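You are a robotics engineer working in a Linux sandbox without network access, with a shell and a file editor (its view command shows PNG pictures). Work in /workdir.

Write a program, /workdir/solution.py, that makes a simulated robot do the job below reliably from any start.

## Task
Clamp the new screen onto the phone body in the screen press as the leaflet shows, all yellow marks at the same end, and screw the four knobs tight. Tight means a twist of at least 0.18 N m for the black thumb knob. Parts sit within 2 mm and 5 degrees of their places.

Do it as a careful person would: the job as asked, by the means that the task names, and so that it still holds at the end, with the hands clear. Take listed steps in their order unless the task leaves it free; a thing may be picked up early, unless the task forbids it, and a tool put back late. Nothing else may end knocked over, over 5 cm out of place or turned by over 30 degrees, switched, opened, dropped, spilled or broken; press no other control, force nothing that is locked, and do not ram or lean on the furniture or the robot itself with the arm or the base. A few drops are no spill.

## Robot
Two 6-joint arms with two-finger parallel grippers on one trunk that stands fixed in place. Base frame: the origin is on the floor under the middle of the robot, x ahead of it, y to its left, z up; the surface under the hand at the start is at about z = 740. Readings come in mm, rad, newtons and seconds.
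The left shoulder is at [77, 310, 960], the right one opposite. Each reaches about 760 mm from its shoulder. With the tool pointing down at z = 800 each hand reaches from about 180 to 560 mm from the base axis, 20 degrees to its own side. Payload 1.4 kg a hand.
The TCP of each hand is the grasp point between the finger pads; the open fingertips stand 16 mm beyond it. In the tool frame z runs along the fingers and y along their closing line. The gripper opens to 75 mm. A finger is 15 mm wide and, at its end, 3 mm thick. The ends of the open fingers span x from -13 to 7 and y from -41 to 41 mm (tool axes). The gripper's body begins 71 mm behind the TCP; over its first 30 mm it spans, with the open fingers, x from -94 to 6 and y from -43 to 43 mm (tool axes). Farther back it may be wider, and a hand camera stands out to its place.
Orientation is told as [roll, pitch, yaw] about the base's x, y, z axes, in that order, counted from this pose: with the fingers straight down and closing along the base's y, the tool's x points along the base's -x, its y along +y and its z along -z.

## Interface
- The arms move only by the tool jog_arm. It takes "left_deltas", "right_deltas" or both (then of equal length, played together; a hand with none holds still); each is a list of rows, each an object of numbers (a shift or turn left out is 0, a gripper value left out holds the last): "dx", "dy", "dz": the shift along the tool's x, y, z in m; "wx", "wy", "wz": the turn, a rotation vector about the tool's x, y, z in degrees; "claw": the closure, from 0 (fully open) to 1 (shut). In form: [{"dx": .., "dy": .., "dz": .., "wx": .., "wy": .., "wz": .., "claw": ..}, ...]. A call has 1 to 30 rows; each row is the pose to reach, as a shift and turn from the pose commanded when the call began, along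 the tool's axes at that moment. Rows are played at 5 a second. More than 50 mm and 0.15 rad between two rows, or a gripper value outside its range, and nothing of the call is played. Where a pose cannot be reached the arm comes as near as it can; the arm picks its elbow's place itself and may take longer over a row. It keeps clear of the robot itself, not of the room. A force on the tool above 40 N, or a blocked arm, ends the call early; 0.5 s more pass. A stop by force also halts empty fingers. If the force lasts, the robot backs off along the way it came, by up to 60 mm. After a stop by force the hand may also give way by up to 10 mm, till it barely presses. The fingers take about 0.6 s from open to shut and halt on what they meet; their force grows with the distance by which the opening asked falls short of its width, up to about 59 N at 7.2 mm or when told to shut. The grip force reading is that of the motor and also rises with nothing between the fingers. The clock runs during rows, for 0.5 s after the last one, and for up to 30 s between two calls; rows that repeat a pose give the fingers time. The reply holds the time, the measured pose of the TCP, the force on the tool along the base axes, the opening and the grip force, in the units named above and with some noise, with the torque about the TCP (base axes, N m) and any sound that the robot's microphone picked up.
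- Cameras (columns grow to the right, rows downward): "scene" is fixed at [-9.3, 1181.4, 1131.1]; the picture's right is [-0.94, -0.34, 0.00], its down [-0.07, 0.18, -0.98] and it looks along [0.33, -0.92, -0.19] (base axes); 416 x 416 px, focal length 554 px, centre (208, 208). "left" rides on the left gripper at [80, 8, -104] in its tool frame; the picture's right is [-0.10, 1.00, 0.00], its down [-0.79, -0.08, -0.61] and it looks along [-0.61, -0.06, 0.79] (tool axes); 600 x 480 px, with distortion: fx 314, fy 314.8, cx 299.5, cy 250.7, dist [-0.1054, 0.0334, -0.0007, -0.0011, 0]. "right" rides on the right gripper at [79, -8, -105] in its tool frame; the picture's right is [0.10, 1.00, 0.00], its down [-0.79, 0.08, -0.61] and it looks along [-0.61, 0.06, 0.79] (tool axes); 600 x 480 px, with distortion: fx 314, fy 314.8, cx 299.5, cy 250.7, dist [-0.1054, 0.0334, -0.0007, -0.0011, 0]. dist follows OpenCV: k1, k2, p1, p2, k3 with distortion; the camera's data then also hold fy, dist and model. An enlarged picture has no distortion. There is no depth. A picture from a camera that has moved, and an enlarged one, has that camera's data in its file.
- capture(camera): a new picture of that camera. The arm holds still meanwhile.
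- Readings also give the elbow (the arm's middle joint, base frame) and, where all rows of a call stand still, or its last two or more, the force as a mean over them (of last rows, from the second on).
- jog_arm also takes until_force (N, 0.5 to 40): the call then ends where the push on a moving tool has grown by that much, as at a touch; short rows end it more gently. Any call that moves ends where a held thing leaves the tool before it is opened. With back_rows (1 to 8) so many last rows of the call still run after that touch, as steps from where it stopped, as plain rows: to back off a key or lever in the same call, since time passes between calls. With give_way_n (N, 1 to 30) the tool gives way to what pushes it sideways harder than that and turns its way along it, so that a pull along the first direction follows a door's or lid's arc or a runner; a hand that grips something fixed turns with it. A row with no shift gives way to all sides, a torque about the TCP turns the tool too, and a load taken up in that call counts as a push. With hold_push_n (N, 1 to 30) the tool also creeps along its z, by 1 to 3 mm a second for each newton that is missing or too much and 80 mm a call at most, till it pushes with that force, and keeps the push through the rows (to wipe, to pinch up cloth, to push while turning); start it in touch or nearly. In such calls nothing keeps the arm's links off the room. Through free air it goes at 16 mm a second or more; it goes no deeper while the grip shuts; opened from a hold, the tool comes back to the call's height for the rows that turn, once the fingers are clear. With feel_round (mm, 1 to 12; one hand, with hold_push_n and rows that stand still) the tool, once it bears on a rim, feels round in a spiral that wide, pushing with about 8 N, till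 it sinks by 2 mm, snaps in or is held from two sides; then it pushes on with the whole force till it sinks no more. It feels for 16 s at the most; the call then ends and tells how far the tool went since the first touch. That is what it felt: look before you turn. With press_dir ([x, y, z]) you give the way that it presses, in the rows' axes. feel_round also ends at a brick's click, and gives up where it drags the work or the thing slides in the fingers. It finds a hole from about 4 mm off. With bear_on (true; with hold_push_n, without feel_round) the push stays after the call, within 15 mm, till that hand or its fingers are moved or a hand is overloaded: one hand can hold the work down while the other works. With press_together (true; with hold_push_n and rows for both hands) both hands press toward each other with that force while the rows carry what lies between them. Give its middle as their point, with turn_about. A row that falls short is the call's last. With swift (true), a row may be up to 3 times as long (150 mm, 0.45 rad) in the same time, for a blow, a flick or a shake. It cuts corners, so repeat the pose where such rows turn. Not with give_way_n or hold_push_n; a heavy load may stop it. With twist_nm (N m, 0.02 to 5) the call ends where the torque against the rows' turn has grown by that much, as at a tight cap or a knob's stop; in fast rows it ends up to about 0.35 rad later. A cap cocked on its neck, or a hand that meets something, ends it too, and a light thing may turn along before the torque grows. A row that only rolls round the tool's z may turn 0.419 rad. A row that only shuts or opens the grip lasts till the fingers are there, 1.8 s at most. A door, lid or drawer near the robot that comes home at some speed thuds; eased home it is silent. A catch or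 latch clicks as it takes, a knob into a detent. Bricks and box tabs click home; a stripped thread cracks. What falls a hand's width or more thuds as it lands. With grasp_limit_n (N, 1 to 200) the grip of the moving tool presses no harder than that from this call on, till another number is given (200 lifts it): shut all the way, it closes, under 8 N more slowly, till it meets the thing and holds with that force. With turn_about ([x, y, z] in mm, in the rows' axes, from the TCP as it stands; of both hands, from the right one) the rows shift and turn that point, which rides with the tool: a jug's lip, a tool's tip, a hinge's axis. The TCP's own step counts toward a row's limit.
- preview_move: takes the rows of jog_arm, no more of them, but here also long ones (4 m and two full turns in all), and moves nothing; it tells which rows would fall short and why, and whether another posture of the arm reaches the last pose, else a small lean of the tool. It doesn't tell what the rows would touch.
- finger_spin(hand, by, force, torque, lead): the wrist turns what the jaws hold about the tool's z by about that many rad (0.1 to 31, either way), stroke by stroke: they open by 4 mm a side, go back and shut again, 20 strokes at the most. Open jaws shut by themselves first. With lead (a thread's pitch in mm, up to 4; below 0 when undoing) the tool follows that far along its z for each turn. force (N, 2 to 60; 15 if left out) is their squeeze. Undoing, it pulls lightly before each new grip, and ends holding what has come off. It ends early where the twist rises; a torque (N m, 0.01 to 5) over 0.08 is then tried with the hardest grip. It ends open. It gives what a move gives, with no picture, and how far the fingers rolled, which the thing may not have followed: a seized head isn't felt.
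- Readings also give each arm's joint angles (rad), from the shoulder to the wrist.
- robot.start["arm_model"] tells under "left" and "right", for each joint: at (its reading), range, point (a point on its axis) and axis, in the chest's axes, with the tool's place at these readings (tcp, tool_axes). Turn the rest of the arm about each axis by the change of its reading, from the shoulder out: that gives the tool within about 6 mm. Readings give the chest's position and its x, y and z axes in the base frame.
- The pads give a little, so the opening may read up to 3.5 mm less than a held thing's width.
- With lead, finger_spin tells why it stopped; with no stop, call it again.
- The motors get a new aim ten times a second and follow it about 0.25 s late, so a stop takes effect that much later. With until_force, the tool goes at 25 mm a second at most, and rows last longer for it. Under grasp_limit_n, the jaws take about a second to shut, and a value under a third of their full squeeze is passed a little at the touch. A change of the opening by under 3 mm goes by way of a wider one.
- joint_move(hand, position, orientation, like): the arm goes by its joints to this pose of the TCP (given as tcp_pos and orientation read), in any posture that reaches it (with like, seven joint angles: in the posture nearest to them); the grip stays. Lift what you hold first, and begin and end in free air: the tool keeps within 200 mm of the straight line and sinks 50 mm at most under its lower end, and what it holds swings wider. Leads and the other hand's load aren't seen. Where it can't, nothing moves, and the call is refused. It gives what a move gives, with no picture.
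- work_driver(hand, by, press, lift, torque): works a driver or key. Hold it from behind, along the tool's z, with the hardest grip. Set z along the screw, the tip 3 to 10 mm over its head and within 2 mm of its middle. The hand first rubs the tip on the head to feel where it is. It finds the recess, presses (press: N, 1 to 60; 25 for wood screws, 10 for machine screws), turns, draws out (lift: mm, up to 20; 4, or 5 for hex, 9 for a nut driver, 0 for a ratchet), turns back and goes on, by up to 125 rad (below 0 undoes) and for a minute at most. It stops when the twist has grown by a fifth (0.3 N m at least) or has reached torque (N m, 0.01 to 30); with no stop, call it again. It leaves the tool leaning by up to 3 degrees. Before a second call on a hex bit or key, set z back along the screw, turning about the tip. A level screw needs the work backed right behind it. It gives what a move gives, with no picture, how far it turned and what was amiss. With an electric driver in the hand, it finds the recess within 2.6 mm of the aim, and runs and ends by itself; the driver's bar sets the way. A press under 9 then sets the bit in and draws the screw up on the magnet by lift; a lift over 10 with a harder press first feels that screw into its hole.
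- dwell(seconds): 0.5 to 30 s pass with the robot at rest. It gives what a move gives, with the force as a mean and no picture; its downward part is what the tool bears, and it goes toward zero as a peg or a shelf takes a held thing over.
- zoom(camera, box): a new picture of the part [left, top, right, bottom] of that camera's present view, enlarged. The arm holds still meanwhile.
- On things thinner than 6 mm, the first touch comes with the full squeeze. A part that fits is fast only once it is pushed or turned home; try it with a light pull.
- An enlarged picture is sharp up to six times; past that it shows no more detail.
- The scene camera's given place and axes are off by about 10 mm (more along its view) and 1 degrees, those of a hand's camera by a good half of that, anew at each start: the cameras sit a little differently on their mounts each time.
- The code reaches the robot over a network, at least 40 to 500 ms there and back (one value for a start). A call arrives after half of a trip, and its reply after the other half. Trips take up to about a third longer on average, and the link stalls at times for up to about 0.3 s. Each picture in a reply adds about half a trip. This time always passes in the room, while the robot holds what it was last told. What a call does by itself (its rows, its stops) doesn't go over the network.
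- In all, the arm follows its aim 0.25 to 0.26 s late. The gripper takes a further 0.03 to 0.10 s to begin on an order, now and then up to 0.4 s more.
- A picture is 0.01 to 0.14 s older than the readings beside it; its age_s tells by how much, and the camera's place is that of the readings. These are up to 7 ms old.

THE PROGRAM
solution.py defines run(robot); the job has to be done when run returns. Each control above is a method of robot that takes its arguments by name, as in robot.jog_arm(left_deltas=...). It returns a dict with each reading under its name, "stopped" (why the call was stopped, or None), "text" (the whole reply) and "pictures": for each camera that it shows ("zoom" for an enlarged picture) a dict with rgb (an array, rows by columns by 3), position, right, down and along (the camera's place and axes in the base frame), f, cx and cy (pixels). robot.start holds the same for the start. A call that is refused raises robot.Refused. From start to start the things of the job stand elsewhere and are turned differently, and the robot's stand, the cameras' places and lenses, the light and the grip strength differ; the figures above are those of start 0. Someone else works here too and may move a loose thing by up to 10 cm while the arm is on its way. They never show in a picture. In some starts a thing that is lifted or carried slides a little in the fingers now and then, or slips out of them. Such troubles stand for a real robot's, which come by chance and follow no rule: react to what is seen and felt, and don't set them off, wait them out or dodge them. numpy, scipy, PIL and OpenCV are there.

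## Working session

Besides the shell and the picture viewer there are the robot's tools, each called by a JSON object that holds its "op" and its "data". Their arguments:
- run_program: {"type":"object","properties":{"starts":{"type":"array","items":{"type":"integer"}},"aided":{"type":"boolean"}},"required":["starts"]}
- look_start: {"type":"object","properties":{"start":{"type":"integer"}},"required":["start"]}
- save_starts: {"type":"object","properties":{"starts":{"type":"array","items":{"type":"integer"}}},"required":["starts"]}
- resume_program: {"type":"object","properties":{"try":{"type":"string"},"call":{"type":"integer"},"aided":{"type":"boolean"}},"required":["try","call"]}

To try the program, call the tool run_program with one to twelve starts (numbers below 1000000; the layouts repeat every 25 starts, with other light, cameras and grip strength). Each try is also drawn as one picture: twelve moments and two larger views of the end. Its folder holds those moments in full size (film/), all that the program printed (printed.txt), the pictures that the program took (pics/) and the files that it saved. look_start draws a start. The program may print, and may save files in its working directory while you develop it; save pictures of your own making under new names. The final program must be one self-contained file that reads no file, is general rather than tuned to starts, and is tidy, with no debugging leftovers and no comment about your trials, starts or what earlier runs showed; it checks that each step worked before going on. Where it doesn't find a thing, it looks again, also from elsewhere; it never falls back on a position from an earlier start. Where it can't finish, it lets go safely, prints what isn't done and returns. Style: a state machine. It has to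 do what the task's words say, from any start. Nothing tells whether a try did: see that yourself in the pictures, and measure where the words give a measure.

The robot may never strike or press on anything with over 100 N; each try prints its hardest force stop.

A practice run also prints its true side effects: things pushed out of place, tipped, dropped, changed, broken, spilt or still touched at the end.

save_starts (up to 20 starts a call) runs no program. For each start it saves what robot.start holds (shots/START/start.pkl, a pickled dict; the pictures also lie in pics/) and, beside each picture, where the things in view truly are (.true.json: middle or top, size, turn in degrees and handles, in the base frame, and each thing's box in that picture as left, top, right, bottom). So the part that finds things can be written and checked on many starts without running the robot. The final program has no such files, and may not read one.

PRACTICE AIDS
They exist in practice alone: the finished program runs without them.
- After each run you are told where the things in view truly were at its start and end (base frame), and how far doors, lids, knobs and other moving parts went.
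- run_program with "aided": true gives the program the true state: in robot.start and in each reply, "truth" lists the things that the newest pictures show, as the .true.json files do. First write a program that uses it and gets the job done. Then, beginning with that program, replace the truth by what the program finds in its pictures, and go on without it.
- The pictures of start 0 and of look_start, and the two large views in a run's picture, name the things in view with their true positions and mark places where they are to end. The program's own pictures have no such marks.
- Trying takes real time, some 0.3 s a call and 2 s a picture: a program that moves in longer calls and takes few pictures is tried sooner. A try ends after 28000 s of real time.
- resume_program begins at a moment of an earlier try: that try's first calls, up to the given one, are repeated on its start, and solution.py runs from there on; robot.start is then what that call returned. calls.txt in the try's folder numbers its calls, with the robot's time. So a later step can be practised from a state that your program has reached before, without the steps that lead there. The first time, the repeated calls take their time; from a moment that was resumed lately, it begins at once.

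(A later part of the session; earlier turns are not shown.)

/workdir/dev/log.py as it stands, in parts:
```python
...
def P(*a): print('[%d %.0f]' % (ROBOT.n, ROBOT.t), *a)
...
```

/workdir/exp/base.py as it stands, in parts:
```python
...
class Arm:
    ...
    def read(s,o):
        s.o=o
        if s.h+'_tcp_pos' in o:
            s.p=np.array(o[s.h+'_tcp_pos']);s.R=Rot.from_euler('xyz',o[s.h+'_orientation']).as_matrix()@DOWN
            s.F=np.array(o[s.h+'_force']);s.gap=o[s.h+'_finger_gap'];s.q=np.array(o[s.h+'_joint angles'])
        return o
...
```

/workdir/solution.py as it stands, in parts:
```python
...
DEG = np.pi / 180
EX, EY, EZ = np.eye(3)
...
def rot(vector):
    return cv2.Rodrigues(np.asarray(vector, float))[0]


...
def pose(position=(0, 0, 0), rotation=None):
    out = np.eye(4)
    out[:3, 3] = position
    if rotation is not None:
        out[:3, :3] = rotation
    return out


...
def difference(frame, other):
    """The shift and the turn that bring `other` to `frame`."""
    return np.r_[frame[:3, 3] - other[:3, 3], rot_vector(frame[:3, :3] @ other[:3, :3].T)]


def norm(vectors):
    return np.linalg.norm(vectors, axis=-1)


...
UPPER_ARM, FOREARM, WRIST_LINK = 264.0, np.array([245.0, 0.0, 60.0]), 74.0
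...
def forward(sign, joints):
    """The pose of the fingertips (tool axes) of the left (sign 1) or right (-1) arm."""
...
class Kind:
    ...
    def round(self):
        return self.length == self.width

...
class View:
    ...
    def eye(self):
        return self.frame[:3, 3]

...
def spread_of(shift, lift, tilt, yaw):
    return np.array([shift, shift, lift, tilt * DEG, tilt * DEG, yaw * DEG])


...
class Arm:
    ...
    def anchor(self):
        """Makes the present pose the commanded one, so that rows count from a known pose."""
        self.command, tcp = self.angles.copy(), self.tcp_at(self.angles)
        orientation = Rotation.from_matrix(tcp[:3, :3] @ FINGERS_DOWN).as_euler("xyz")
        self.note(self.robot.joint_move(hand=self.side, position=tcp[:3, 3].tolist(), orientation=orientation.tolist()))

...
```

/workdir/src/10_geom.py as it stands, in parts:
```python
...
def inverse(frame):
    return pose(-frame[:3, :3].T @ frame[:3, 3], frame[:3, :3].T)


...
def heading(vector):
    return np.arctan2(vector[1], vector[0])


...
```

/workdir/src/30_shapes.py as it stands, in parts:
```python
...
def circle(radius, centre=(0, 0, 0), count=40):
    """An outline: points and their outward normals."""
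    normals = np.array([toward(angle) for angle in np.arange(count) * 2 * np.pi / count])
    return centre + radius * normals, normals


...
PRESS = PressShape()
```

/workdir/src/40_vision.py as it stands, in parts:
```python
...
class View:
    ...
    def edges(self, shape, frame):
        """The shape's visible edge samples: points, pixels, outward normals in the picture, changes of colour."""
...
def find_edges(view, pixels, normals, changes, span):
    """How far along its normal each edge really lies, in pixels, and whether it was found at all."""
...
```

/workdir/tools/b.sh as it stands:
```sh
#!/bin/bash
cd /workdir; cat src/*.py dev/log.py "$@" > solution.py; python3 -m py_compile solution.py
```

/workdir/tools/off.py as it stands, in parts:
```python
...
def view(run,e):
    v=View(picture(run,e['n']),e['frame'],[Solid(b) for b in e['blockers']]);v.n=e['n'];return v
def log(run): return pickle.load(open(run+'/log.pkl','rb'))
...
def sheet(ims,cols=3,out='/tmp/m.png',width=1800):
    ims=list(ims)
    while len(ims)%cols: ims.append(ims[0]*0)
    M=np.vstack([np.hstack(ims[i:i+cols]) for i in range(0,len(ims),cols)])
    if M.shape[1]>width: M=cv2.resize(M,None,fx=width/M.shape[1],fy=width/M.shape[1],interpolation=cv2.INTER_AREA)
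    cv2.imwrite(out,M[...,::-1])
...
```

{"op": "run_program", "data": {"starts": [14,11,20,2,9,10], "aided": true}}

```text
start 14: the program ran to its end; ended at 233 s after 146 calls; force stops 0; side effects: none; picture: runs/011_start14/film.png
truly, at the start (base frame, mm): red silicone pad middle [600.0, 280.0, 757.0], turned -90.0 degrees; purple phone body middle [600.0, 378.0, 758.0], turned -90.0 degrees; new black screen middle [600.0, 20.0, 756.0], turned -90.0 degrees; padded press plate middle [600.0, -78.0, 760.0], turned -90.0 degrees; blue clamp bar middle [505.0, 408.0, 753.0], turned 92.0 degrees; blue clamp bar middle [398.0, 336.0, 751.0], turned -82.0 degrees; white nylon collar middle [397.0, -104.0, 748.0], turned 165.0 degrees; white nylon collar middle [381.0, 177.0, 744.0], turned -134.0 degrees; white nylon collar middle [354.0, 138.0, 744.0], turned 152.0 degrees; white nylon collar middle [390.0, -185.0, 744.0], turned 173.0 degrees; black thumb knob middle [331.0, 36.0, 747.0], turned -84.0 degrees; black thumb knob middle [336.0, -74.0, 747.0], turned -178.0 degrees; black thumb knob middle [474.0, -84.0, 755.0], turned 153.0 degrees; black thumb knob middle [556.0, -177.0, 751.0], turned -162.0 degrees; screen press base middle [538.0, 150.0, 779.0], turned -90.0 degrees; beige work board middle [538.0, 150.0, 747.0], turned -90.0 degrees
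truly, at the end (base frame, mm): red silicone pad middle [600.0, 280.0, 757.0], turned -90.0 degrees; purple phone body middle [600.0, 378.0, 758.0], turned -90.0 degrees; new black screen middle [600.0, 20.0, 756.0], turned -90.0 degrees; padded press plate middle [600.0, -78.0, 760.0], turned -90.0 degrees; blue clamp bar middle [505.0, 408.0, 753.0], turned 92.0 degrees; blue clamp bar middle [398.0, 336.0, 751.0], turned -82.0 degrees; white nylon collar middle [397.0, -104.0, 748.0], turned 165.0 degrees; white nylon collar middle [354.0, 138.0, 744.0], turned 152.0 degrees; white nylon collar middle [390.0, -185.0, 744.0], turned 173.0 degrees; black thumb knob middle [331.0, 36.0, 747.0], turned -84.0 degrees; black thumb knob middle [336.0, -74.0, 747.0], turned -178.0 degrees; black thumb knob middle [474.0, -84.0, 755.0], turned 153.0 degrees; black thumb knob middle [556.0, -177.0, 751.0], turned -162.0 degrees; screen press base middle [538.0, 150.0, 779.0], turned -90.0 degrees; beige work board middle [538.0, 150.0, 747.0], turned -90.0 degrees
[25 38] offsets [ 0.06  0.13 -0.36 -0.11 -1.74 -0.73] mount [-12.21  -2.23   3.62   0.27   0.61  -0.47] press [541.43 142.76 759.24] -0.5774021863196207
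[59 92] offsets [-0.1  -0.31  0.78 -0.46 -1.18 -4.07] mount [-2.67  6.35  0.72 -0.01  0.04  0.26] press [542.04 144.81 759.18] -0.5385508126467579
[72 111] resid [1.45 1.67 1.36 0.49 0.46 0.24]
[130 201] hover [-2.68  2.77 -2.71]
[132 204] touch 18 [-77.36   1.97   1.71] [-76.99   3.56   1.69] 0.82 82 [-5.6  2.6  5.6]
[134 209] hover [-2.89  0.    0.54]
[136 211] touch 0 [-79.41  -0.54   1.27] [-78.94  -0.53   1.77] 1.00 57 [-4.2  1.5  4.2]
[138 217] hover [-4.9   3.14 -3.82]
[140 220] touch 35 [-78.74   2.16   2.24] [-78.65   4.01   1.33] 0.71 82 [-3.7  1.6  8.7]
[142 224] hover [-2.66 -0.14 -2.55]
[144 227] touch 18 [-77.45  -1.2    1.52] [-77.77  -1.02   1.54] 0.85 86 [-4.9  2.5  5.5]
calls 146 sim 233 wall 291 cpu 21

start 11: the program ran to its end; ended at 242 s after 146 calls; force stops 0; side effects: none; picture: runs/011_start11/film.png
truly, at the start (base frame, mm): red silicone pad middle [600.0, 280.0, 757.0], turned -90.0 degrees; purple phone body middle [600.0, 378.0, 758.0], turned -90.0 degrees; new black screen middle [600.0, 20.0, 756.0], turned -90.0 degrees; padded press plate middle [600.0, -78.0, 760.0], turned -90.0 degrees; blue clamp bar middle [421.0, 315.0, 753.0], turned 13.0 degrees; blue clamp bar middle [391.0, 419.0, 750.0], turned -78.0 degrees; white nylon collar middle [392.0, -110.0, 747.0], turned -84.0 degrees; white nylon collar middle [338.0, -181.0, 744.0], turned 13.0 degrees; white nylon collar middle [322.0, 179.0, 744.0], turned -56.0 degrees; white nylon collar middle [405.0, -144.0, 752.0], turned -109.0 degrees; black thumb knob middle [352.0, 36.0, 747.0], turned -175.0 degrees; black thumb knob middle [440.0, 17.0, 755.0], turned 117.0 degrees; black thumb knob middle [396.0, -65.0, 751.0], turned -79.0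 degrees; black thumb knob middle [563.0, -169.0, 755.0], turned 136.0 degrees; screen press base middle [538.0, 150.0, 779.0], turned -90.0 degrees; beige work board middle [538.0, 150.0, 747.0], turned -90.0 degrees
truly, at the end (base frame, mm): red silicone pad middle [600.0, 280.0, 757.0], turned -90.0 degrees; purple phone body middle [600.0, 378.0, 758.0], turned -90.0 degrees; new black screen middle [600.0, 20.0, 756.0], turned -90.0 degrees; padded press plate middle [600.0, -78.0, 760.0], turned -90.0 degrees; blue clamp bar middle [421.0, 315.0, 753.0], turned 13.0 degrees; blue clamp bar middle [391.0, 419.0, 750.0], turned -78.0 degrees; white nylon collar middle [392.0, -110.0, 747.0], turned -84.0 degrees; white nylon collar middle [338.0, -181.0, 744.0], turned 13.0 degrees; white nylon collar middle [322.0, 179.0, 744.0], turned -56.0 degrees; white nylon collar middle [405.0, -144.0, 752.0], turned -109.0 degrees; black thumb knob middle [352.0, 36.0, 747.0], turned -175.0 degrees; black thumb knob middle [440.0, 17.0, 755.0], turned 117.0 degrees; black thumb knob middle [396.0, -65.0, 751.0], turned -79.0 degrees; black thumb knob middle [563.0, -169.0, 755.0], turned 136.0 degrees; screen press base middle [538.0, 150.0, 779.0], turned -90.0 degrees; beige work board middle [538.0, 150.0, 747.0], turned -90.0 degrees
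[25 40] offsets [-0.02  0.03 -0.78 -2.04  0.75  3.41] mount [ 0.33 -0.45 -7.58  0.18  0.4  -0.27] press [551.69 154.94 759.49] 0.08959519747564512
[55 89] right 0.67 213 [-1.29  0.17  2.59 -0.07  0.45 -0.1 ]
[59 97] offsets [-0.71  0.09  0.63  1.11 -2.75 -2.53] mount [-0.29  7.61 -3.46  0.58 -0.28  0.03] press [545.28 134.89 759.44] -2.2422497831487345
[72 116] resid [2.15 1.6  1.69 0.45 0.46 0.26]
[130 209] hover [-1.77  0.63 -3.26]
[132 212] touch 18 [-75.88  -0.38   1.84] [-77.45   2.03   1.57] 0.83 90 [-5.6  1.8  6.7]
[134 217] hover [-2.7  -1.04 -1.72]
[136 220] touch 0 [-78.05  -1.42   1.89] [-79.15  -0.79   1.56] 1.00 60 [-6.3  0.9  4.7]
[138 226] hover [-4.52  3.22 -2.86]
[140 228] touch 35 [-78.23   3.17   2.42] [-80.11   4.86   1.37] 0.76 95 [-5.7  2.   7.8]
[142 233] hover [-3.48 -0.89 -2.91]
[144 236] touch 18 [-77.79  -2.11   1.87] [-79.9   -0.97   1.6 ] 0.88 93 [-4.8  1.6  6.8]
calls 146 sim 242 wall 288 cpu 23

start 20: the program ran to its end; ended at 221 s after 144 calls; force stops 0; side effects: none; picture: runs/011_start20/film.png
truly, at the start (base frame, mm): red silicone pad middle [650.0, 280.0, 757.0], turned -90.0 degrees; purple phone body middle [650.0, 378.0, 758.0], turned -90.0 degrees; new black screen middle [650.0, 20.0, 756.0], turned -90.0 degrees; padded press plate middle [650.0, -78.0, 760.0], turned -90.0 degrees; blue clamp bar middle [423.0, 269.0, 749.0], turned 67.0 degrees; blue clamp bar middle [481.0, 434.0, 753.0], turned 163.0 degrees; white nylon collar middle [503.0, -187.0, 744.0], turned 25.0 degrees; white nylon collar middle [460.0, -152.0, 752.0], turned 108.0 degrees; white nylon collar middle [461.0, -201.0, 744.0], turned -143.0 degrees; white nylon collar middle [527.0, 56.0, 752.0], turned 53.0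 degrees; black thumb knob middle [329.0, 143.0, 747.0], turned -66.0 degrees; black thumb knob middle [481.0, 24.0, 755.0], turned -95.0 degrees; black thumb knob middle [490.0, -76.0, 755.0], turned -90.0 degrees; black thumb knob middle [382.0, -142.0, 747.0], turned -51.0 degrees; screen press base middle [588.0, 150.0, 779.0], turned -90.0 degrees; beige work board middle [588.0, 150.0, 747.0], turned -90.0 degrees
truly, at the end (base frame, mm): red silicone pad middle [650.0, 280.0, 757.0], turned -90.0 degrees; purple phone body middle [650.0, 378.0, 758.0], turned -90.0 degrees; new black screen middle [650.0, 20.0, 756.0], turned -90.0 degrees; padded press plate middle [650.0, -78.0, 760.0], turned -90.0 degrees; blue clamp bar middle [423.0, 269.0, 749.0], turned 67.0 degrees; blue clamp bar middle [481.0, 434.0, 753.0], turned 163.0 degrees; white nylon collar middle [503.0, -187.0, 744.0], turned 25.0 degrees; white nylon collar middle [460.0, -152.0, 752.0], turned 108.0 degrees; white nylon collar middle [461.0, -201.0, 744.0], turned -143.0 degrees; white nylon collar middle [527.0, 56.0, 752.0], turned 53.0 degrees; black thumb knob middle [481.0, 24.0, 755.0], turned -95.0 degrees; black thumb knob middle [490.0, -76.0, 755.0], turned -90.0 degrees; black thumb knob middle [382.0, -142.0, 747.0], turned -51.0 degrees; screen press base middle [588.0, 150.0, 779.0], turned -90.0 degrees
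[25 37] offsets [ 0.04 -0.13  0.24 -0.15 -1.11 -0.44] mount [-3.54  5.58 -4.05  0.17 -0.07  0.42] press [590.93 143.96 759.07] -0.3913180188870119
[59 87] offsets [-1.1   0.08  0.84  1.76 -0.71 -0.52] mount [-6.29 -2.09  4.01 -0.18  0.14  0.04] press [590.24 141.72 759.29] -0.6317329261665175
[72 105] resid [1.88 1.47 1.18 0.35 0.33 0.17]
[128 190] hover [-2.77 -0.05 -2.  ]
[130 192] touch 18 [-77.89  -1.01   0.67] [-77.84  -2.14   1.22] 0.80 95 [-6.1  0.8  4.6]
[132 197] hover [-1.57 -0.72  0.53]
[134 200] touch 0 [-75.91  -2.07   0.72] [-73.95  -3.17   1.34] 0.99 72 [-4.8  1.1  3.9]
[136 206] hover [-3.66  2.58 -4.46]
[138 208] touch 35 [-76.8    1.5    0.99] [-78.16   1.87   1.07] 0.65 88 [-6.5  2.1  7.1]
[140 213] hover [-3.86 -1.16 -1.65]
[142 215] touch 18 [-79.17  -2.21   0.99] [-79.17  -3.13   1.32] 0.80 97 [-4.7  2.1  5.4]
calls 144 sim 221 wall 274 cpu 19

start 2: the program ran to its end; ended at 201 s after 144 calls; force stops 0; side effects: none; picture: runs/011_start2/film.png
truly, at the start (base frame, mm): red silicone pad middle [600.0, 230.0, 757.0], turned -90.0 degrees; purple phone body middle [600.0, 328.0, 758.0], turned -90.0 degrees; new black screen middle [600.0, -30.0, 756.0], turned -90.0 degrees; padded press plate middle [600.0, -128.0, 760.0], turned -90.0 degrees; blue clamp bar middle [340.0, -49.0, 745.0], turned 52.0 degrees; blue clamp bar middle [457.0, 247.0, 753.0], turned -76.0 degrees; white nylon collar middle [341.0, -239.0, 744.0], turned -95.0 degrees; white nylon collar middle [346.0, 95.0, 744.0], turned 124.0 degrees; white nylon collar middle [657.0, 28.0, 752.0], turned 30.0 degrees; white nylon collar middle [462.0, -240.0, 744.0], turned 74.0 degrees; black thumb knob middle [440.0, -12.0, 755.0], turned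 -90.0 degrees; black thumb knob middle [460.0, -61.0, 755.0], turned 176.0 degrees; black thumb knob middle [389.0, -127.0, 752.0], turned 109.0 degrees; black thumb knob middle [337.0, -169.0, 747.0], turned -115.0 degrees; screen press base middle [538.0, 100.0, 779.0], turned -90.0 degrees
truly, at the end (base frame, mm): red silicone pad middle [600.0, 230.0, 757.0], turned -90.0 degrees; purple phone body middle [600.0, 328.0, 758.0], turned -90.0 degrees; new black screen middle [600.0, -30.0, 756.0], turned -90.0 degrees; padded press plate middle [600.0, -128.0, 760.0], turned -90.0 degrees; blue clamp bar middle [340.0, -49.0, 745.0], turned 52.0 degrees; blue clamp bar middle [457.0, 247.0, 753.0], turned -76.0 degrees; white nylon collar middle [657.0, 28.0, 752.0], turned 30.0 degrees; black thumb knob middle [440.0, -12.0, 755.0], turned -90.0 degrees; black thumb knob middle [460.0, -61.0, 755.0], turned 176.0 degrees; black thumb knob middle [389.0, -127.0, 752.0], turned 109.0 degrees; black thumb knob middle [337.0, -169.0, 747.0], turned -115.0 degrees; screen press base middle [538.0, 100.0, 779.0], turned -90.0 degrees; beige work board middle [538.0, 100.0, 747.0], turned -90.0 degrees; yellow spares carton middle [867.0, -372.0, 815.0], turned -86.0 degrees; white spares carton middle [870.0, -365.0, 785.0], turned -93.0 degrees; teal spares carton middle [868.0, -370.0, 755.0], turned -88.0 degrees
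[25 36] offsets [-0.05  0.18 -0.51  1.47  1.71  1.3 ] mount [ 5.43 -2.15 -7.24  0.56  0.91  0.37] press [538.23 102.97 759.24] 0.11832035514310878
[45 65] right 0.64 202 [ -6.76 -10.96   5.68  -0.26   1.12   0.09]
[59 88] right 0.66 207 [-1.16 -0.37  1.59 -0.69  0.64 -0.1 ]
[59 88] offsets [ 1.84  0.6  -0.81 -3.89  0.   -2.45] mount [-11.33   3.02  10.3    0.05   0.52  -0.38] press [546.06 122.96 758.79] 2.529473269132903
[72 105] resid [1.65 1.43 1.14 0.48 0.47 0.12]
[128 169] hover [-0.63  1.   -1.08]
[130 172] touch 18 [-75.26   0.66   1.05] [-74.75   0.31   1.54] 0.78 91 [-0.7  0.9  6.3]
[132 177] hover [-2.61 -0.1   1.79]
[134 179] touch 0 [-79.05  -0.31   1.02] [-78.07  -2.42   1.4 ] 0.99 69 [-2.9  1.8  4.4]
[136 185] hover [-3.7   5.41 -5.1 ]
[138 187] touch 35 [-76.06   4.77   1.16] [-75.72   4.19   1.34] 0.68 96 [-5.7  2.9  7.5]
[140 192] hover [-5.13 -1.36 -1.03]
[142 195] touch 18 [-80.48  -1.85   1.17] [-80.46  -3.54   1.7 ] 0.70 87 [-6.5  2.8  5.9]
calls 144 sim 201 wall 262 cpu 20

start 9: the program ran to its end; ended at 257 s after 146 calls; force stops 0; side effects: none; picture: runs/011_start9/film.png
truly, at the start (base frame, mm): red silicone pad middle [600.0, 230.0, 757.0], turned -90.0 degrees; purple phone body middle [600.0, 328.0, 758.0], turned -90.0 degrees; new black screen middle [600.0, -30.0, 756.0], turned -90.0 degrees; padded press plate middle [600.0, -128.0, 760.0], turned -90.0 degrees; blue clamp bar middle [335.0, 232.0, 745.0], turned -13.0 degrees; blue clamp bar middle [392.0, 366.0, 750.0], turned 101.0 degrees; white nylon collar middle [391.0, 137.0, 744.0], turned -128.0 degrees; white nylon collar middle [499.0, -231.0, 747.0], turned 177.0 degrees; white nylon collar middle [462.0, -313.0, 744.0], turned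 36.0 degrees; white nylon collar middle [479.0, -47.0, 752.0], turned -55.0 degrees; black thumb knob middle [315.0, -59.0, 747.0], turned -9.0 degrees; black thumb knob middle [467.0, -93.0, 755.0], turned -111.0 degrees; black thumb knob middle [234.0, -23.0, 747.0], turned 106.0 degrees; black thumb knob middle [433.0, -258.0, 747.0], turned 38.0 degrees; screen press base middle [538.0, 100.0, 779.0], turned -90.0 degrees; beige work board middle [538.0, 100.0, 747.0], turned -90.0 degrees
truly, at the end (base frame, mm): red silicone pad middle [600.0, 230.0, 757.0], turned -90.0 degrees; purple phone body middle [600.0, 328.0, 758.0], turned -90.0 degrees; new black screen middle [600.0, -30.0, 756.0], turned -90.0 degrees; padded press plate middle [600.0, -128.0, 760.0], turned -90.0 degrees; blue clamp bar middle [335.0, 232.0, 745.0], turned -13.0 degrees; blue clamp bar middle [392.0, 366.0, 750.0], turned 101.0 degrees; white nylon collar middle [391.0, 137.0, 744.0], turned -128.0 degrees; white nylon collar middle [462.0, -313.0, 744.0], turned 36.0 degrees; white nylon collar middle [479.0, -47.0, 752.0], turned -55.0 degrees; black thumb knob middle [315.0, -59.0, 747.0], turned -9.0 degrees; black thumb knob middle [467.0, -93.0, 755.0], turned -110.0 degrees; black thumb knob middle [234.0, -23.0, 747.0], turned 106.0 degrees; black thumb knob middle [433.0, -258.0, 747.0], turned 38.0 degrees
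[25 41] offsets [ 0.05 -0.15  0.06 -1.86 -1.53  2.21] mount [-2.65 -3.71 -0.67 -0.55 -0.12  0.22] press [547.85  95.9  759.26] 0.02741201454317896
[59 102] offsets [-1.74  0.12  1.14  3.32 -2.68  2.28] mount [-8.59  5.63  3.52 -0.08  0.34  0.73] press [540.82  80.65 759.27] -2.4269392447773526
[72 124] resid [2.02 3.12 1.86 0.47 0.47 0.3 ]
[130 222] hover [-2.33  0.23 -2.64]
[132 225] touch 18 [-77.41  -0.61   1.51] [-75.73  -0.55   1.55] 0.91 101 [-5.4  3.8  4.6]
[134 231] hover [-3.43 -1.01 -2.25]
[136 234] touch 0 [-79.42  -1.68   1.16] [-78.72  -2.16   1.42] 1.00 59 [-6.6  2.2  4.3]
[138 240] hover [-3.8   3.3  -5.14]
[140 242] touch 35 [-77.26   2.54   2.28] [-78.63   2.22   1.15] 0.61 77 [-4.8  2.7  7.7]
[142 248] hover [-4.71 -0.18 -3.61]
[144 250] touch 18 [-79.63  -1.85   1.56] [-80.1   -2.09   1.37] 0.84 87 [-5.7  3.6  5.4]
calls 146 sim 257 wall 306 cpu 21

start 10: the program ran to its end; ended at 62 s after 43 calls; force stops 0; side effects: none; picture: runs/011_start10/film.png
truly, at the start (base frame, mm): red silicone pad middle [600.0, 230.0, 757.0], turned -90.0 degrees; purple phone body middle [600.0, 328.0, 758.0], turned -90.0 degrees; new black screen middle [600.0, -30.0, 756.0], turned -90.0 degrees; padded press plate middle [600.0, -128.0, 760.0], turned -90.0 degrees; blue clamp bar middle [322.0, 308.0, 745.0], turned 79.0 degrees; blue clamp bar middle [418.0, 372.0, 753.0], turned 58.0 degrees; white nylon collar middle [462.0, 228.0, 752.0], turned -1.0 degrees; white nylon collar middle [490.0, 4.0, 752.0], turned 93.0 degrees; white nylon collar middle [490.0, -214.0, 752.0], turned 42.0 degrees; white nylon collar middle [380.0, 53.0, 744.0], turned 95.0 degrees; black thumb knob middle [440.0, -12.0, 755.0], turned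 -90.0 degrees; black thumb knob middle [484.0, -110.0, 755.0], turned 138.0 degrees; black thumb knob middle [392.0, -113.0, 749.0], turned -14.0 degrees; black thumb knob middle [527.0, -227.0, 752.0], turned 168.0 degrees; screen press base middle [538.0, 100.0, 779.0], turned -90.0 degrees; beige work board middle [538.0, 100.0, 747.0], turned -90.0 degrees
truly, at the end (base frame, mm): red silicone pad middle [600.0, 230.0, 757.0], turned -90.0 degrees; purple phone body middle [600.0, 328.0, 758.0], turned -90.0 degrees; new black screen middle [600.0, -30.0, 756.0], turned -90.0 degrees; padded press plate middle [600.0, -128.0, 760.0], turned -90.0 degrees; blue clamp bar middle [322.0, 308.0, 745.0], turned 79.0 degrees; blue clamp bar middle [418.0, 372.0, 753.0], turned 58.0 degrees; white nylon collar middle [462.0, 228.0, 752.0], turned -1.0 degrees; white nylon collar middle [490.0, 4.0, 752.0], turned 93.0 degrees; white nylon collar middle [380.0, 53.0, 744.0], turned 95.0 degrees; black thumb knob middle [440.0, -12.0, 755.0], turned -90.0 degrees; black thumb knob middle [484.0, -110.0, 755.0], turned 138.0 degrees; black thumb knob middle [392.0, -113.0, 749.0], turned -14.0 degrees; screen press base middle [538.0, 100.0, 779.0], turned -90.0 degrees; beige work board middle [538.0, 100.0, 747.0], turned -90.0 degrees; screen press leaflet middle [793.0, 125.0, 873.0], turned -91.0 degrees
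[25 37] offsets [ 0.01 -0.37  0.66 -1.36 -0.61 -0.9 ] mount [  5.89   2.04 -14.88  -0.43   0.15   0.04] press [543.8   95.71 759.07] 0.018571063750682102
Traceback (most recent call last):
  File "solution.py", line 860, in run
    try: main(ROBOT)
         ~~~~^^^^^^^
  File "solution.py", line 918, in run
    L, R, press, views = setup(robot)
                         ~~~~~^^^^^^^
  File "solution.py", line 893, in setup
    sightings.append((a, a.angles, inverse(v.frame) @ f.frame))
                                                      ^^^^^^^
AttributeError: 'NoneType' object has no attribute 'frame'

calls 43 sim 62 wall 88 cpu 9
```

```bash
cd /workdir
cat > /tmp/t2.py <<'E'
exec(open('/workdir/tools/off.py').read())
TR={14:(538,150),11:(538,150),20:(588,150),2:(538,100),9:(538,100)}
def chain(sign,j):
    turn=rot(EZ*j[0]);p=np.array([60,sign*300,960.]);P=[p];A=[EZ];p=p+turn@EX*20;M=[]
    for angle,link in((j[1],EZ*264),(j[2]-np.pi/2,FOREARM),(j[3],EX*74)):
        P.append(p);A.append(turn@EY);turn=turn@rot(EY*angle);p=p+turn@link;M.append(p)
    P.append(p);A.append(turn@EZ);turn=turn@rot(EZ*j[4]);P.append(p);A.append(turn@EX)
    turn=turn@rot(EX*j[5])@rot(EY*np.pi/2);g=p+turn@[10,0,80]
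    ms=[(1,M[0],1.2),(2,M[1],.8),(3,M[2],.4),(5,g,.9)]
    return np.array([sum(np.cross(m-P[i],-EZ*w*9.8e-3)@A[i] for k,m,w in ms if k>=i) for i in range(6)])
D=[]
for s,xy in TR.items():
    L=log(f'runs/011_start{s}');c=[e for e in L if e['kind']=='calib'][0];looks=[e for e in L if e['kind']=='look']
    for side in('left','right'):
        sg=1 if side=='left' else -1;ls=[e for e in looks if e['side']==side];S=[]
        for h,q,seen in c['sight']:
            if h==side:
                k=np.argmin([norm(e['angles']-q) for e in ls]);S.append((q,seen,chain(sg,q),np.sign(q-ls[k-1]['angles'])))
        D.append((s,sg,ls[-1]['mount'],S,pose((*xy,760))))
def feats(q,t,d,names):
    F=[]
    for n in names:
        j=int(n[1])-1;v={'t':t[j]/[1,6,4,.5,.3,.04][j],'s':np.tanh(t[j]/[1,.1,.1,.03,.03,.003][j]),'q':q[j],'d':d[j],'S':np.sin(q[j]),'C':np.cos(q[j])}[n[0]];F.append(np.eye(6)[j]*v)
    return np.array(F).reshape(-1,6)
def fit(d,names):
    s,sg,mount,S,B=d;F=[feats(q,t,dd,names) for q,_,t,dd in S]
    def err(x): 
        m=pose((0,0,0),rot(x[6:9]*DEG))@mount
        return np.array([difference(forward(sg,q+DEG*(x[:6]+x[9:]@f))@m@seen,B) for (q,seen,t,_),f in zip(S,F)])/spread_of(1,1,.3,.3)
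    r=least_squares(lambda x:np.r_[err(x).ravel(),x[:6]/2.5,x[6:9]/.6,x[9:]/1.5],np.zeros(9+len(names)),max_nfev=6);return r.x,err(r.x)
if __name__=='__main__':
  names=[]
  for it in range(5):
    R=[fit(d,names) for d in D];E=np.vstack([r[1] for r in R]);print(names,np.sqrt((E**2).mean(0)),(E**2).sum())
    if it==4:break
    sc={n:sum((fit(d,names+[n])[1]**2).sum() for d in D) for n in ['t2','t3','t4','t5','t6','s4','s5','s6','q1','q2','q3','q4','q5','q6','C6','d1','d2','d3','d4','d5','d6'] if n not in names}
    o=sorted(sc,key=sc.get);print([(n,round(sc[n])) for n in o[:6]]);names.append(o[0])
  for d,r in zip(D,R):print(d[0],d[1],r[0])
E
python3 /tmp/t2.py
```

```text
[] [2.18 2.81 2.58 1.7  1.72 0.79] 2292.6212729416357
[('q5', 1786), ('t5', 1791), ('q2', 1821), ('t2', 1828), ('q1', 1890), ('s5', 1920)]
['q5'] [1.93 2.04 2.4  1.63 1.67 0.97] 1785.7222229846009
[('t2', 1560), ('q2', 1561), ('d2', 1633), ('q3', 1656), ('d1', 1659), ('d3', 1674)]
['q5', 't2'] [1.87 2.11 1.67 1.75 1.69 0.92] 1559.7576161234533
[('t4', 1388), ('d1', 1426), ('q1', 1429), ('q4', 1436), ('q3', 1453), ('t3', 1501)]
['q5', 't2', 't4'] [1.72 2.01 1.53 1.63 1.64 0.96] 1388.1858387387456
[('d1', 1221), ('d5', 1317), ('q1', 1335), ('q6', 1342), ('q3', 1343), ('s5', 1344)]
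['q5', 't2', 't4', 'd1'] [1.78 1.48 1.45 1.63 1.67 0.89] 1220.9918445241951
14 1 [ 0.74 -1.52 -0.16  0.27 -1.72 -0.18 -0.02 -0.64 -0.34 -1.1   0.75  0.78 -0.17]
14 -1 [ 0.61 -1.05 -0.37 -0.55 -1.11 -4.26  0.04 -0.31  0.21 -0.55  0.66  0.73 -0.19]
11 1 [-1.02 -3.85  1.26 -1.98  0.71  1.89 -0.31 -0.77  0.78 -1.64  1.35  0.72 -0.07]
11 -1 [ 0.64  0.67 -0.91  0.63 -2.65 -3.77 -0.4   0.33  0.49  0.38  0.17  0.48 -0.16]
20 1 [ 0.65 -1.21  0.35  0.3  -1.17 -0.6   0.08 -0.43  0.35 -0.82  0.4   0.36 -0.06]
20 -1 [-0.29  0.32 -0.59  1.48 -0.7  -0.44  0.03  0.25 -0.06  0.13  0.27  0.4  -0.21]
2 1 [-0.37  0.59 -1.77  2.02  1.71  0.73 -0.1  -0.3   0.42 -0.3   0.14  0.49 -0.19]
2 -1 [ 0.78 -5.41  3.34 -3.68 -0.26 -0.63  0.6  -1.4  -0.24 -2.74  1.52  0.5   0.28]
9 1 [ 0.11 -3.35  1.39 -1.42 -1.53  2.61 -0.18 -0.88  0.02 -1.84  1.14  0.72 -0.06]
9 -1 [-0.09  3.64 -2.52  4.17 -2.65 -0.41 -0.41  0.18  1.95  0.65 -0.64  0.08 -0.27]
```

```bash
cd /workdir && cat > /tmp/t3.py <<'E'
__name__='x'
exec(open('/tmp/t2.py').read())
for d in D[:4]:
    x,E=fit(d,['t5','t2','t4','d1']);s,sg,mount,S,B=d;print(s,sg)
    for (q,seen,t,dd),e in zip(S,E):
        v=inverse(seen)[:3,3];h=heading(-v);R=rot(-EZ*h)
        print('  head %4.0f elev %3.0f d %3.0f'%(h/DEG,np.arcsin(v[2]/norm(v))/DEG,norm(v)),R@e[:3],R@e[3:]*.3)
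run='runs/011_start11';L=log(run);c=[e for e in L if e['kind']=='calib'][0];looks=[e for e in L if e['kind']=='look'];ims=[]
for h,q,seen in c['sight'][1:18:3]:
    e=min(looks,key=lambda e:norm(e['angles']-q));v=view(run,e);f=v.frame@seen
    pts,px,n,ch=v.edges(PRESS,f);g,ok=find_edges(v,px,n,ch,2);lo=px.min(0)-8;k=min(890/(px.max(0)[0]+8-lo[0]),590/(px.max(0)[1]+8-lo[1]))
    im=cv2.warpAffine(v.rgb,np.array([[k,0,-k*lo[0]],[0,k,-k*lo[1]]]),(900,600),flags=cv2.INTER_CUBIC).clip(0,255).astype('uint8')
    for p,nn,gg,o in zip(px,n,g,ok):
        cv2.circle(im,((p-lo)*k).round().astype(int).tolist(),1,(0,255,0) if o else (0,0,255),-1)
        if o: cv2.line(im,((p-lo)*k).round().astype(int).tolist(),((p+nn*gg*3-lo)*k).round().astype(int).tolist(),(255,0,0))
    ims.append(im)
sheet(ims,2,width=1500)
E
python3 /tmp/t3.py | head -30
```

```text
14 1
  head  -12 elev  56 d 362 [1.08 0.56 1.84] [ 0.09  0.37 -0.02]
  head   41 elev  32 d 383 [ 2.3   0.25 -0.72] [-0.09  0.75 -0.05]
  head   20 elev  41 d 388 [1.04 0.71 1.42] [-0.15  0.94 -0.05]
  head    1 elev  31 d 387 [-1.07  0.94  1.91] [-0.1  0.6 -0.1]
  head  -19 elev  43 d 301 [-0.82 -0.61  0.1 ] [-0.06 -0.55 -0.01]
  head  -40 elev  33 d 387 [ 3.1  -0.96 -2.85] [0.28 0.14 0.53]
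  head  -60 elev  41 d 304 [ 2.61 -1.02 -0.84] [0.57 0.34 0.43]
  head  -79 elev  54 d 301 [ 0.03 -0.43  0.16] [-0.39 -1.3  -0.36]
  head  -79 elev  32 d 374 [-1.11 -0.32 -0.9 ] [-0.19  0.46 -0.32]
14 -1
  head   49 elev  47 d 365 [ 0.81 -0.35 -1.52] [-0.19  0.2   0.02]
  head   85 elev  33 d 374 [-0.91  0.45 -0.31] [-0.19 -0.29  0.27]
  head   67 elev  43 d 374 [-0.77  0.16 -0.58] [-0.26 -1.05 -0.02]
  head   66 elev  32 d 297 [-1.4   1.45  0.2 ] [ 0.18 -0.39 -0.17]
  head   46 elev  32 d 381 [ 2.06 -0.49 -0.88] [-0.06  0.18 -0.36]
  head   46 elev  42 d 377 [ 0.45 -0.02  0.08] [-0.1   0.5   0.11]
  head   25 elev  32 d 297 [-0.65 -0.01  0.23] [ 0.34 -0.01 -0.12]
  head   25 elev  42 d 377 [ 0.43 -0.36  0.55] [0.1  0.46 0.05]
  head    5 elev  31 d 376 [-0.44  0.58  2.34] [-0.06  0.71  0.07]
11 1
  head  -13 elev  58 d 359 [-1.07  0.3   0.97] [ 0.75 -1.   -0.26]
  head   38 elev  30 d 386 [ 4.13  0.12 -2.61] [-0.09  0.96 -0.31]
  head   16 elev  39 d 316 [0.44 0.99 0.84] [ 0.37  0.12 -0.06]
  head   -0 elev  31 d 392 [-4.82  1.18  1.76] [-0.73 -0.56 -0.22]
  head  -19 elev  38 d 318 [ 1.51 -0.11  1.14] [0.07 0.91 0.08]
  head  -38 elev  32 d 400 [ 5.99  0.22 -4.02] [0.19 0.03 0.65]
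  head  -55 elev  40 d 308 [-0.35 -1.11  1.49] [-0.49 -0.03  0.04]
  head  -74 elev  52 d 305 [1.55 0.06 1.59] [-0.67 -0.7  -0.4 ]
  head  -76 elev  31 d 384 [-0.04  1.18 -1.24] [-0.71  1.03 -0.41]
```

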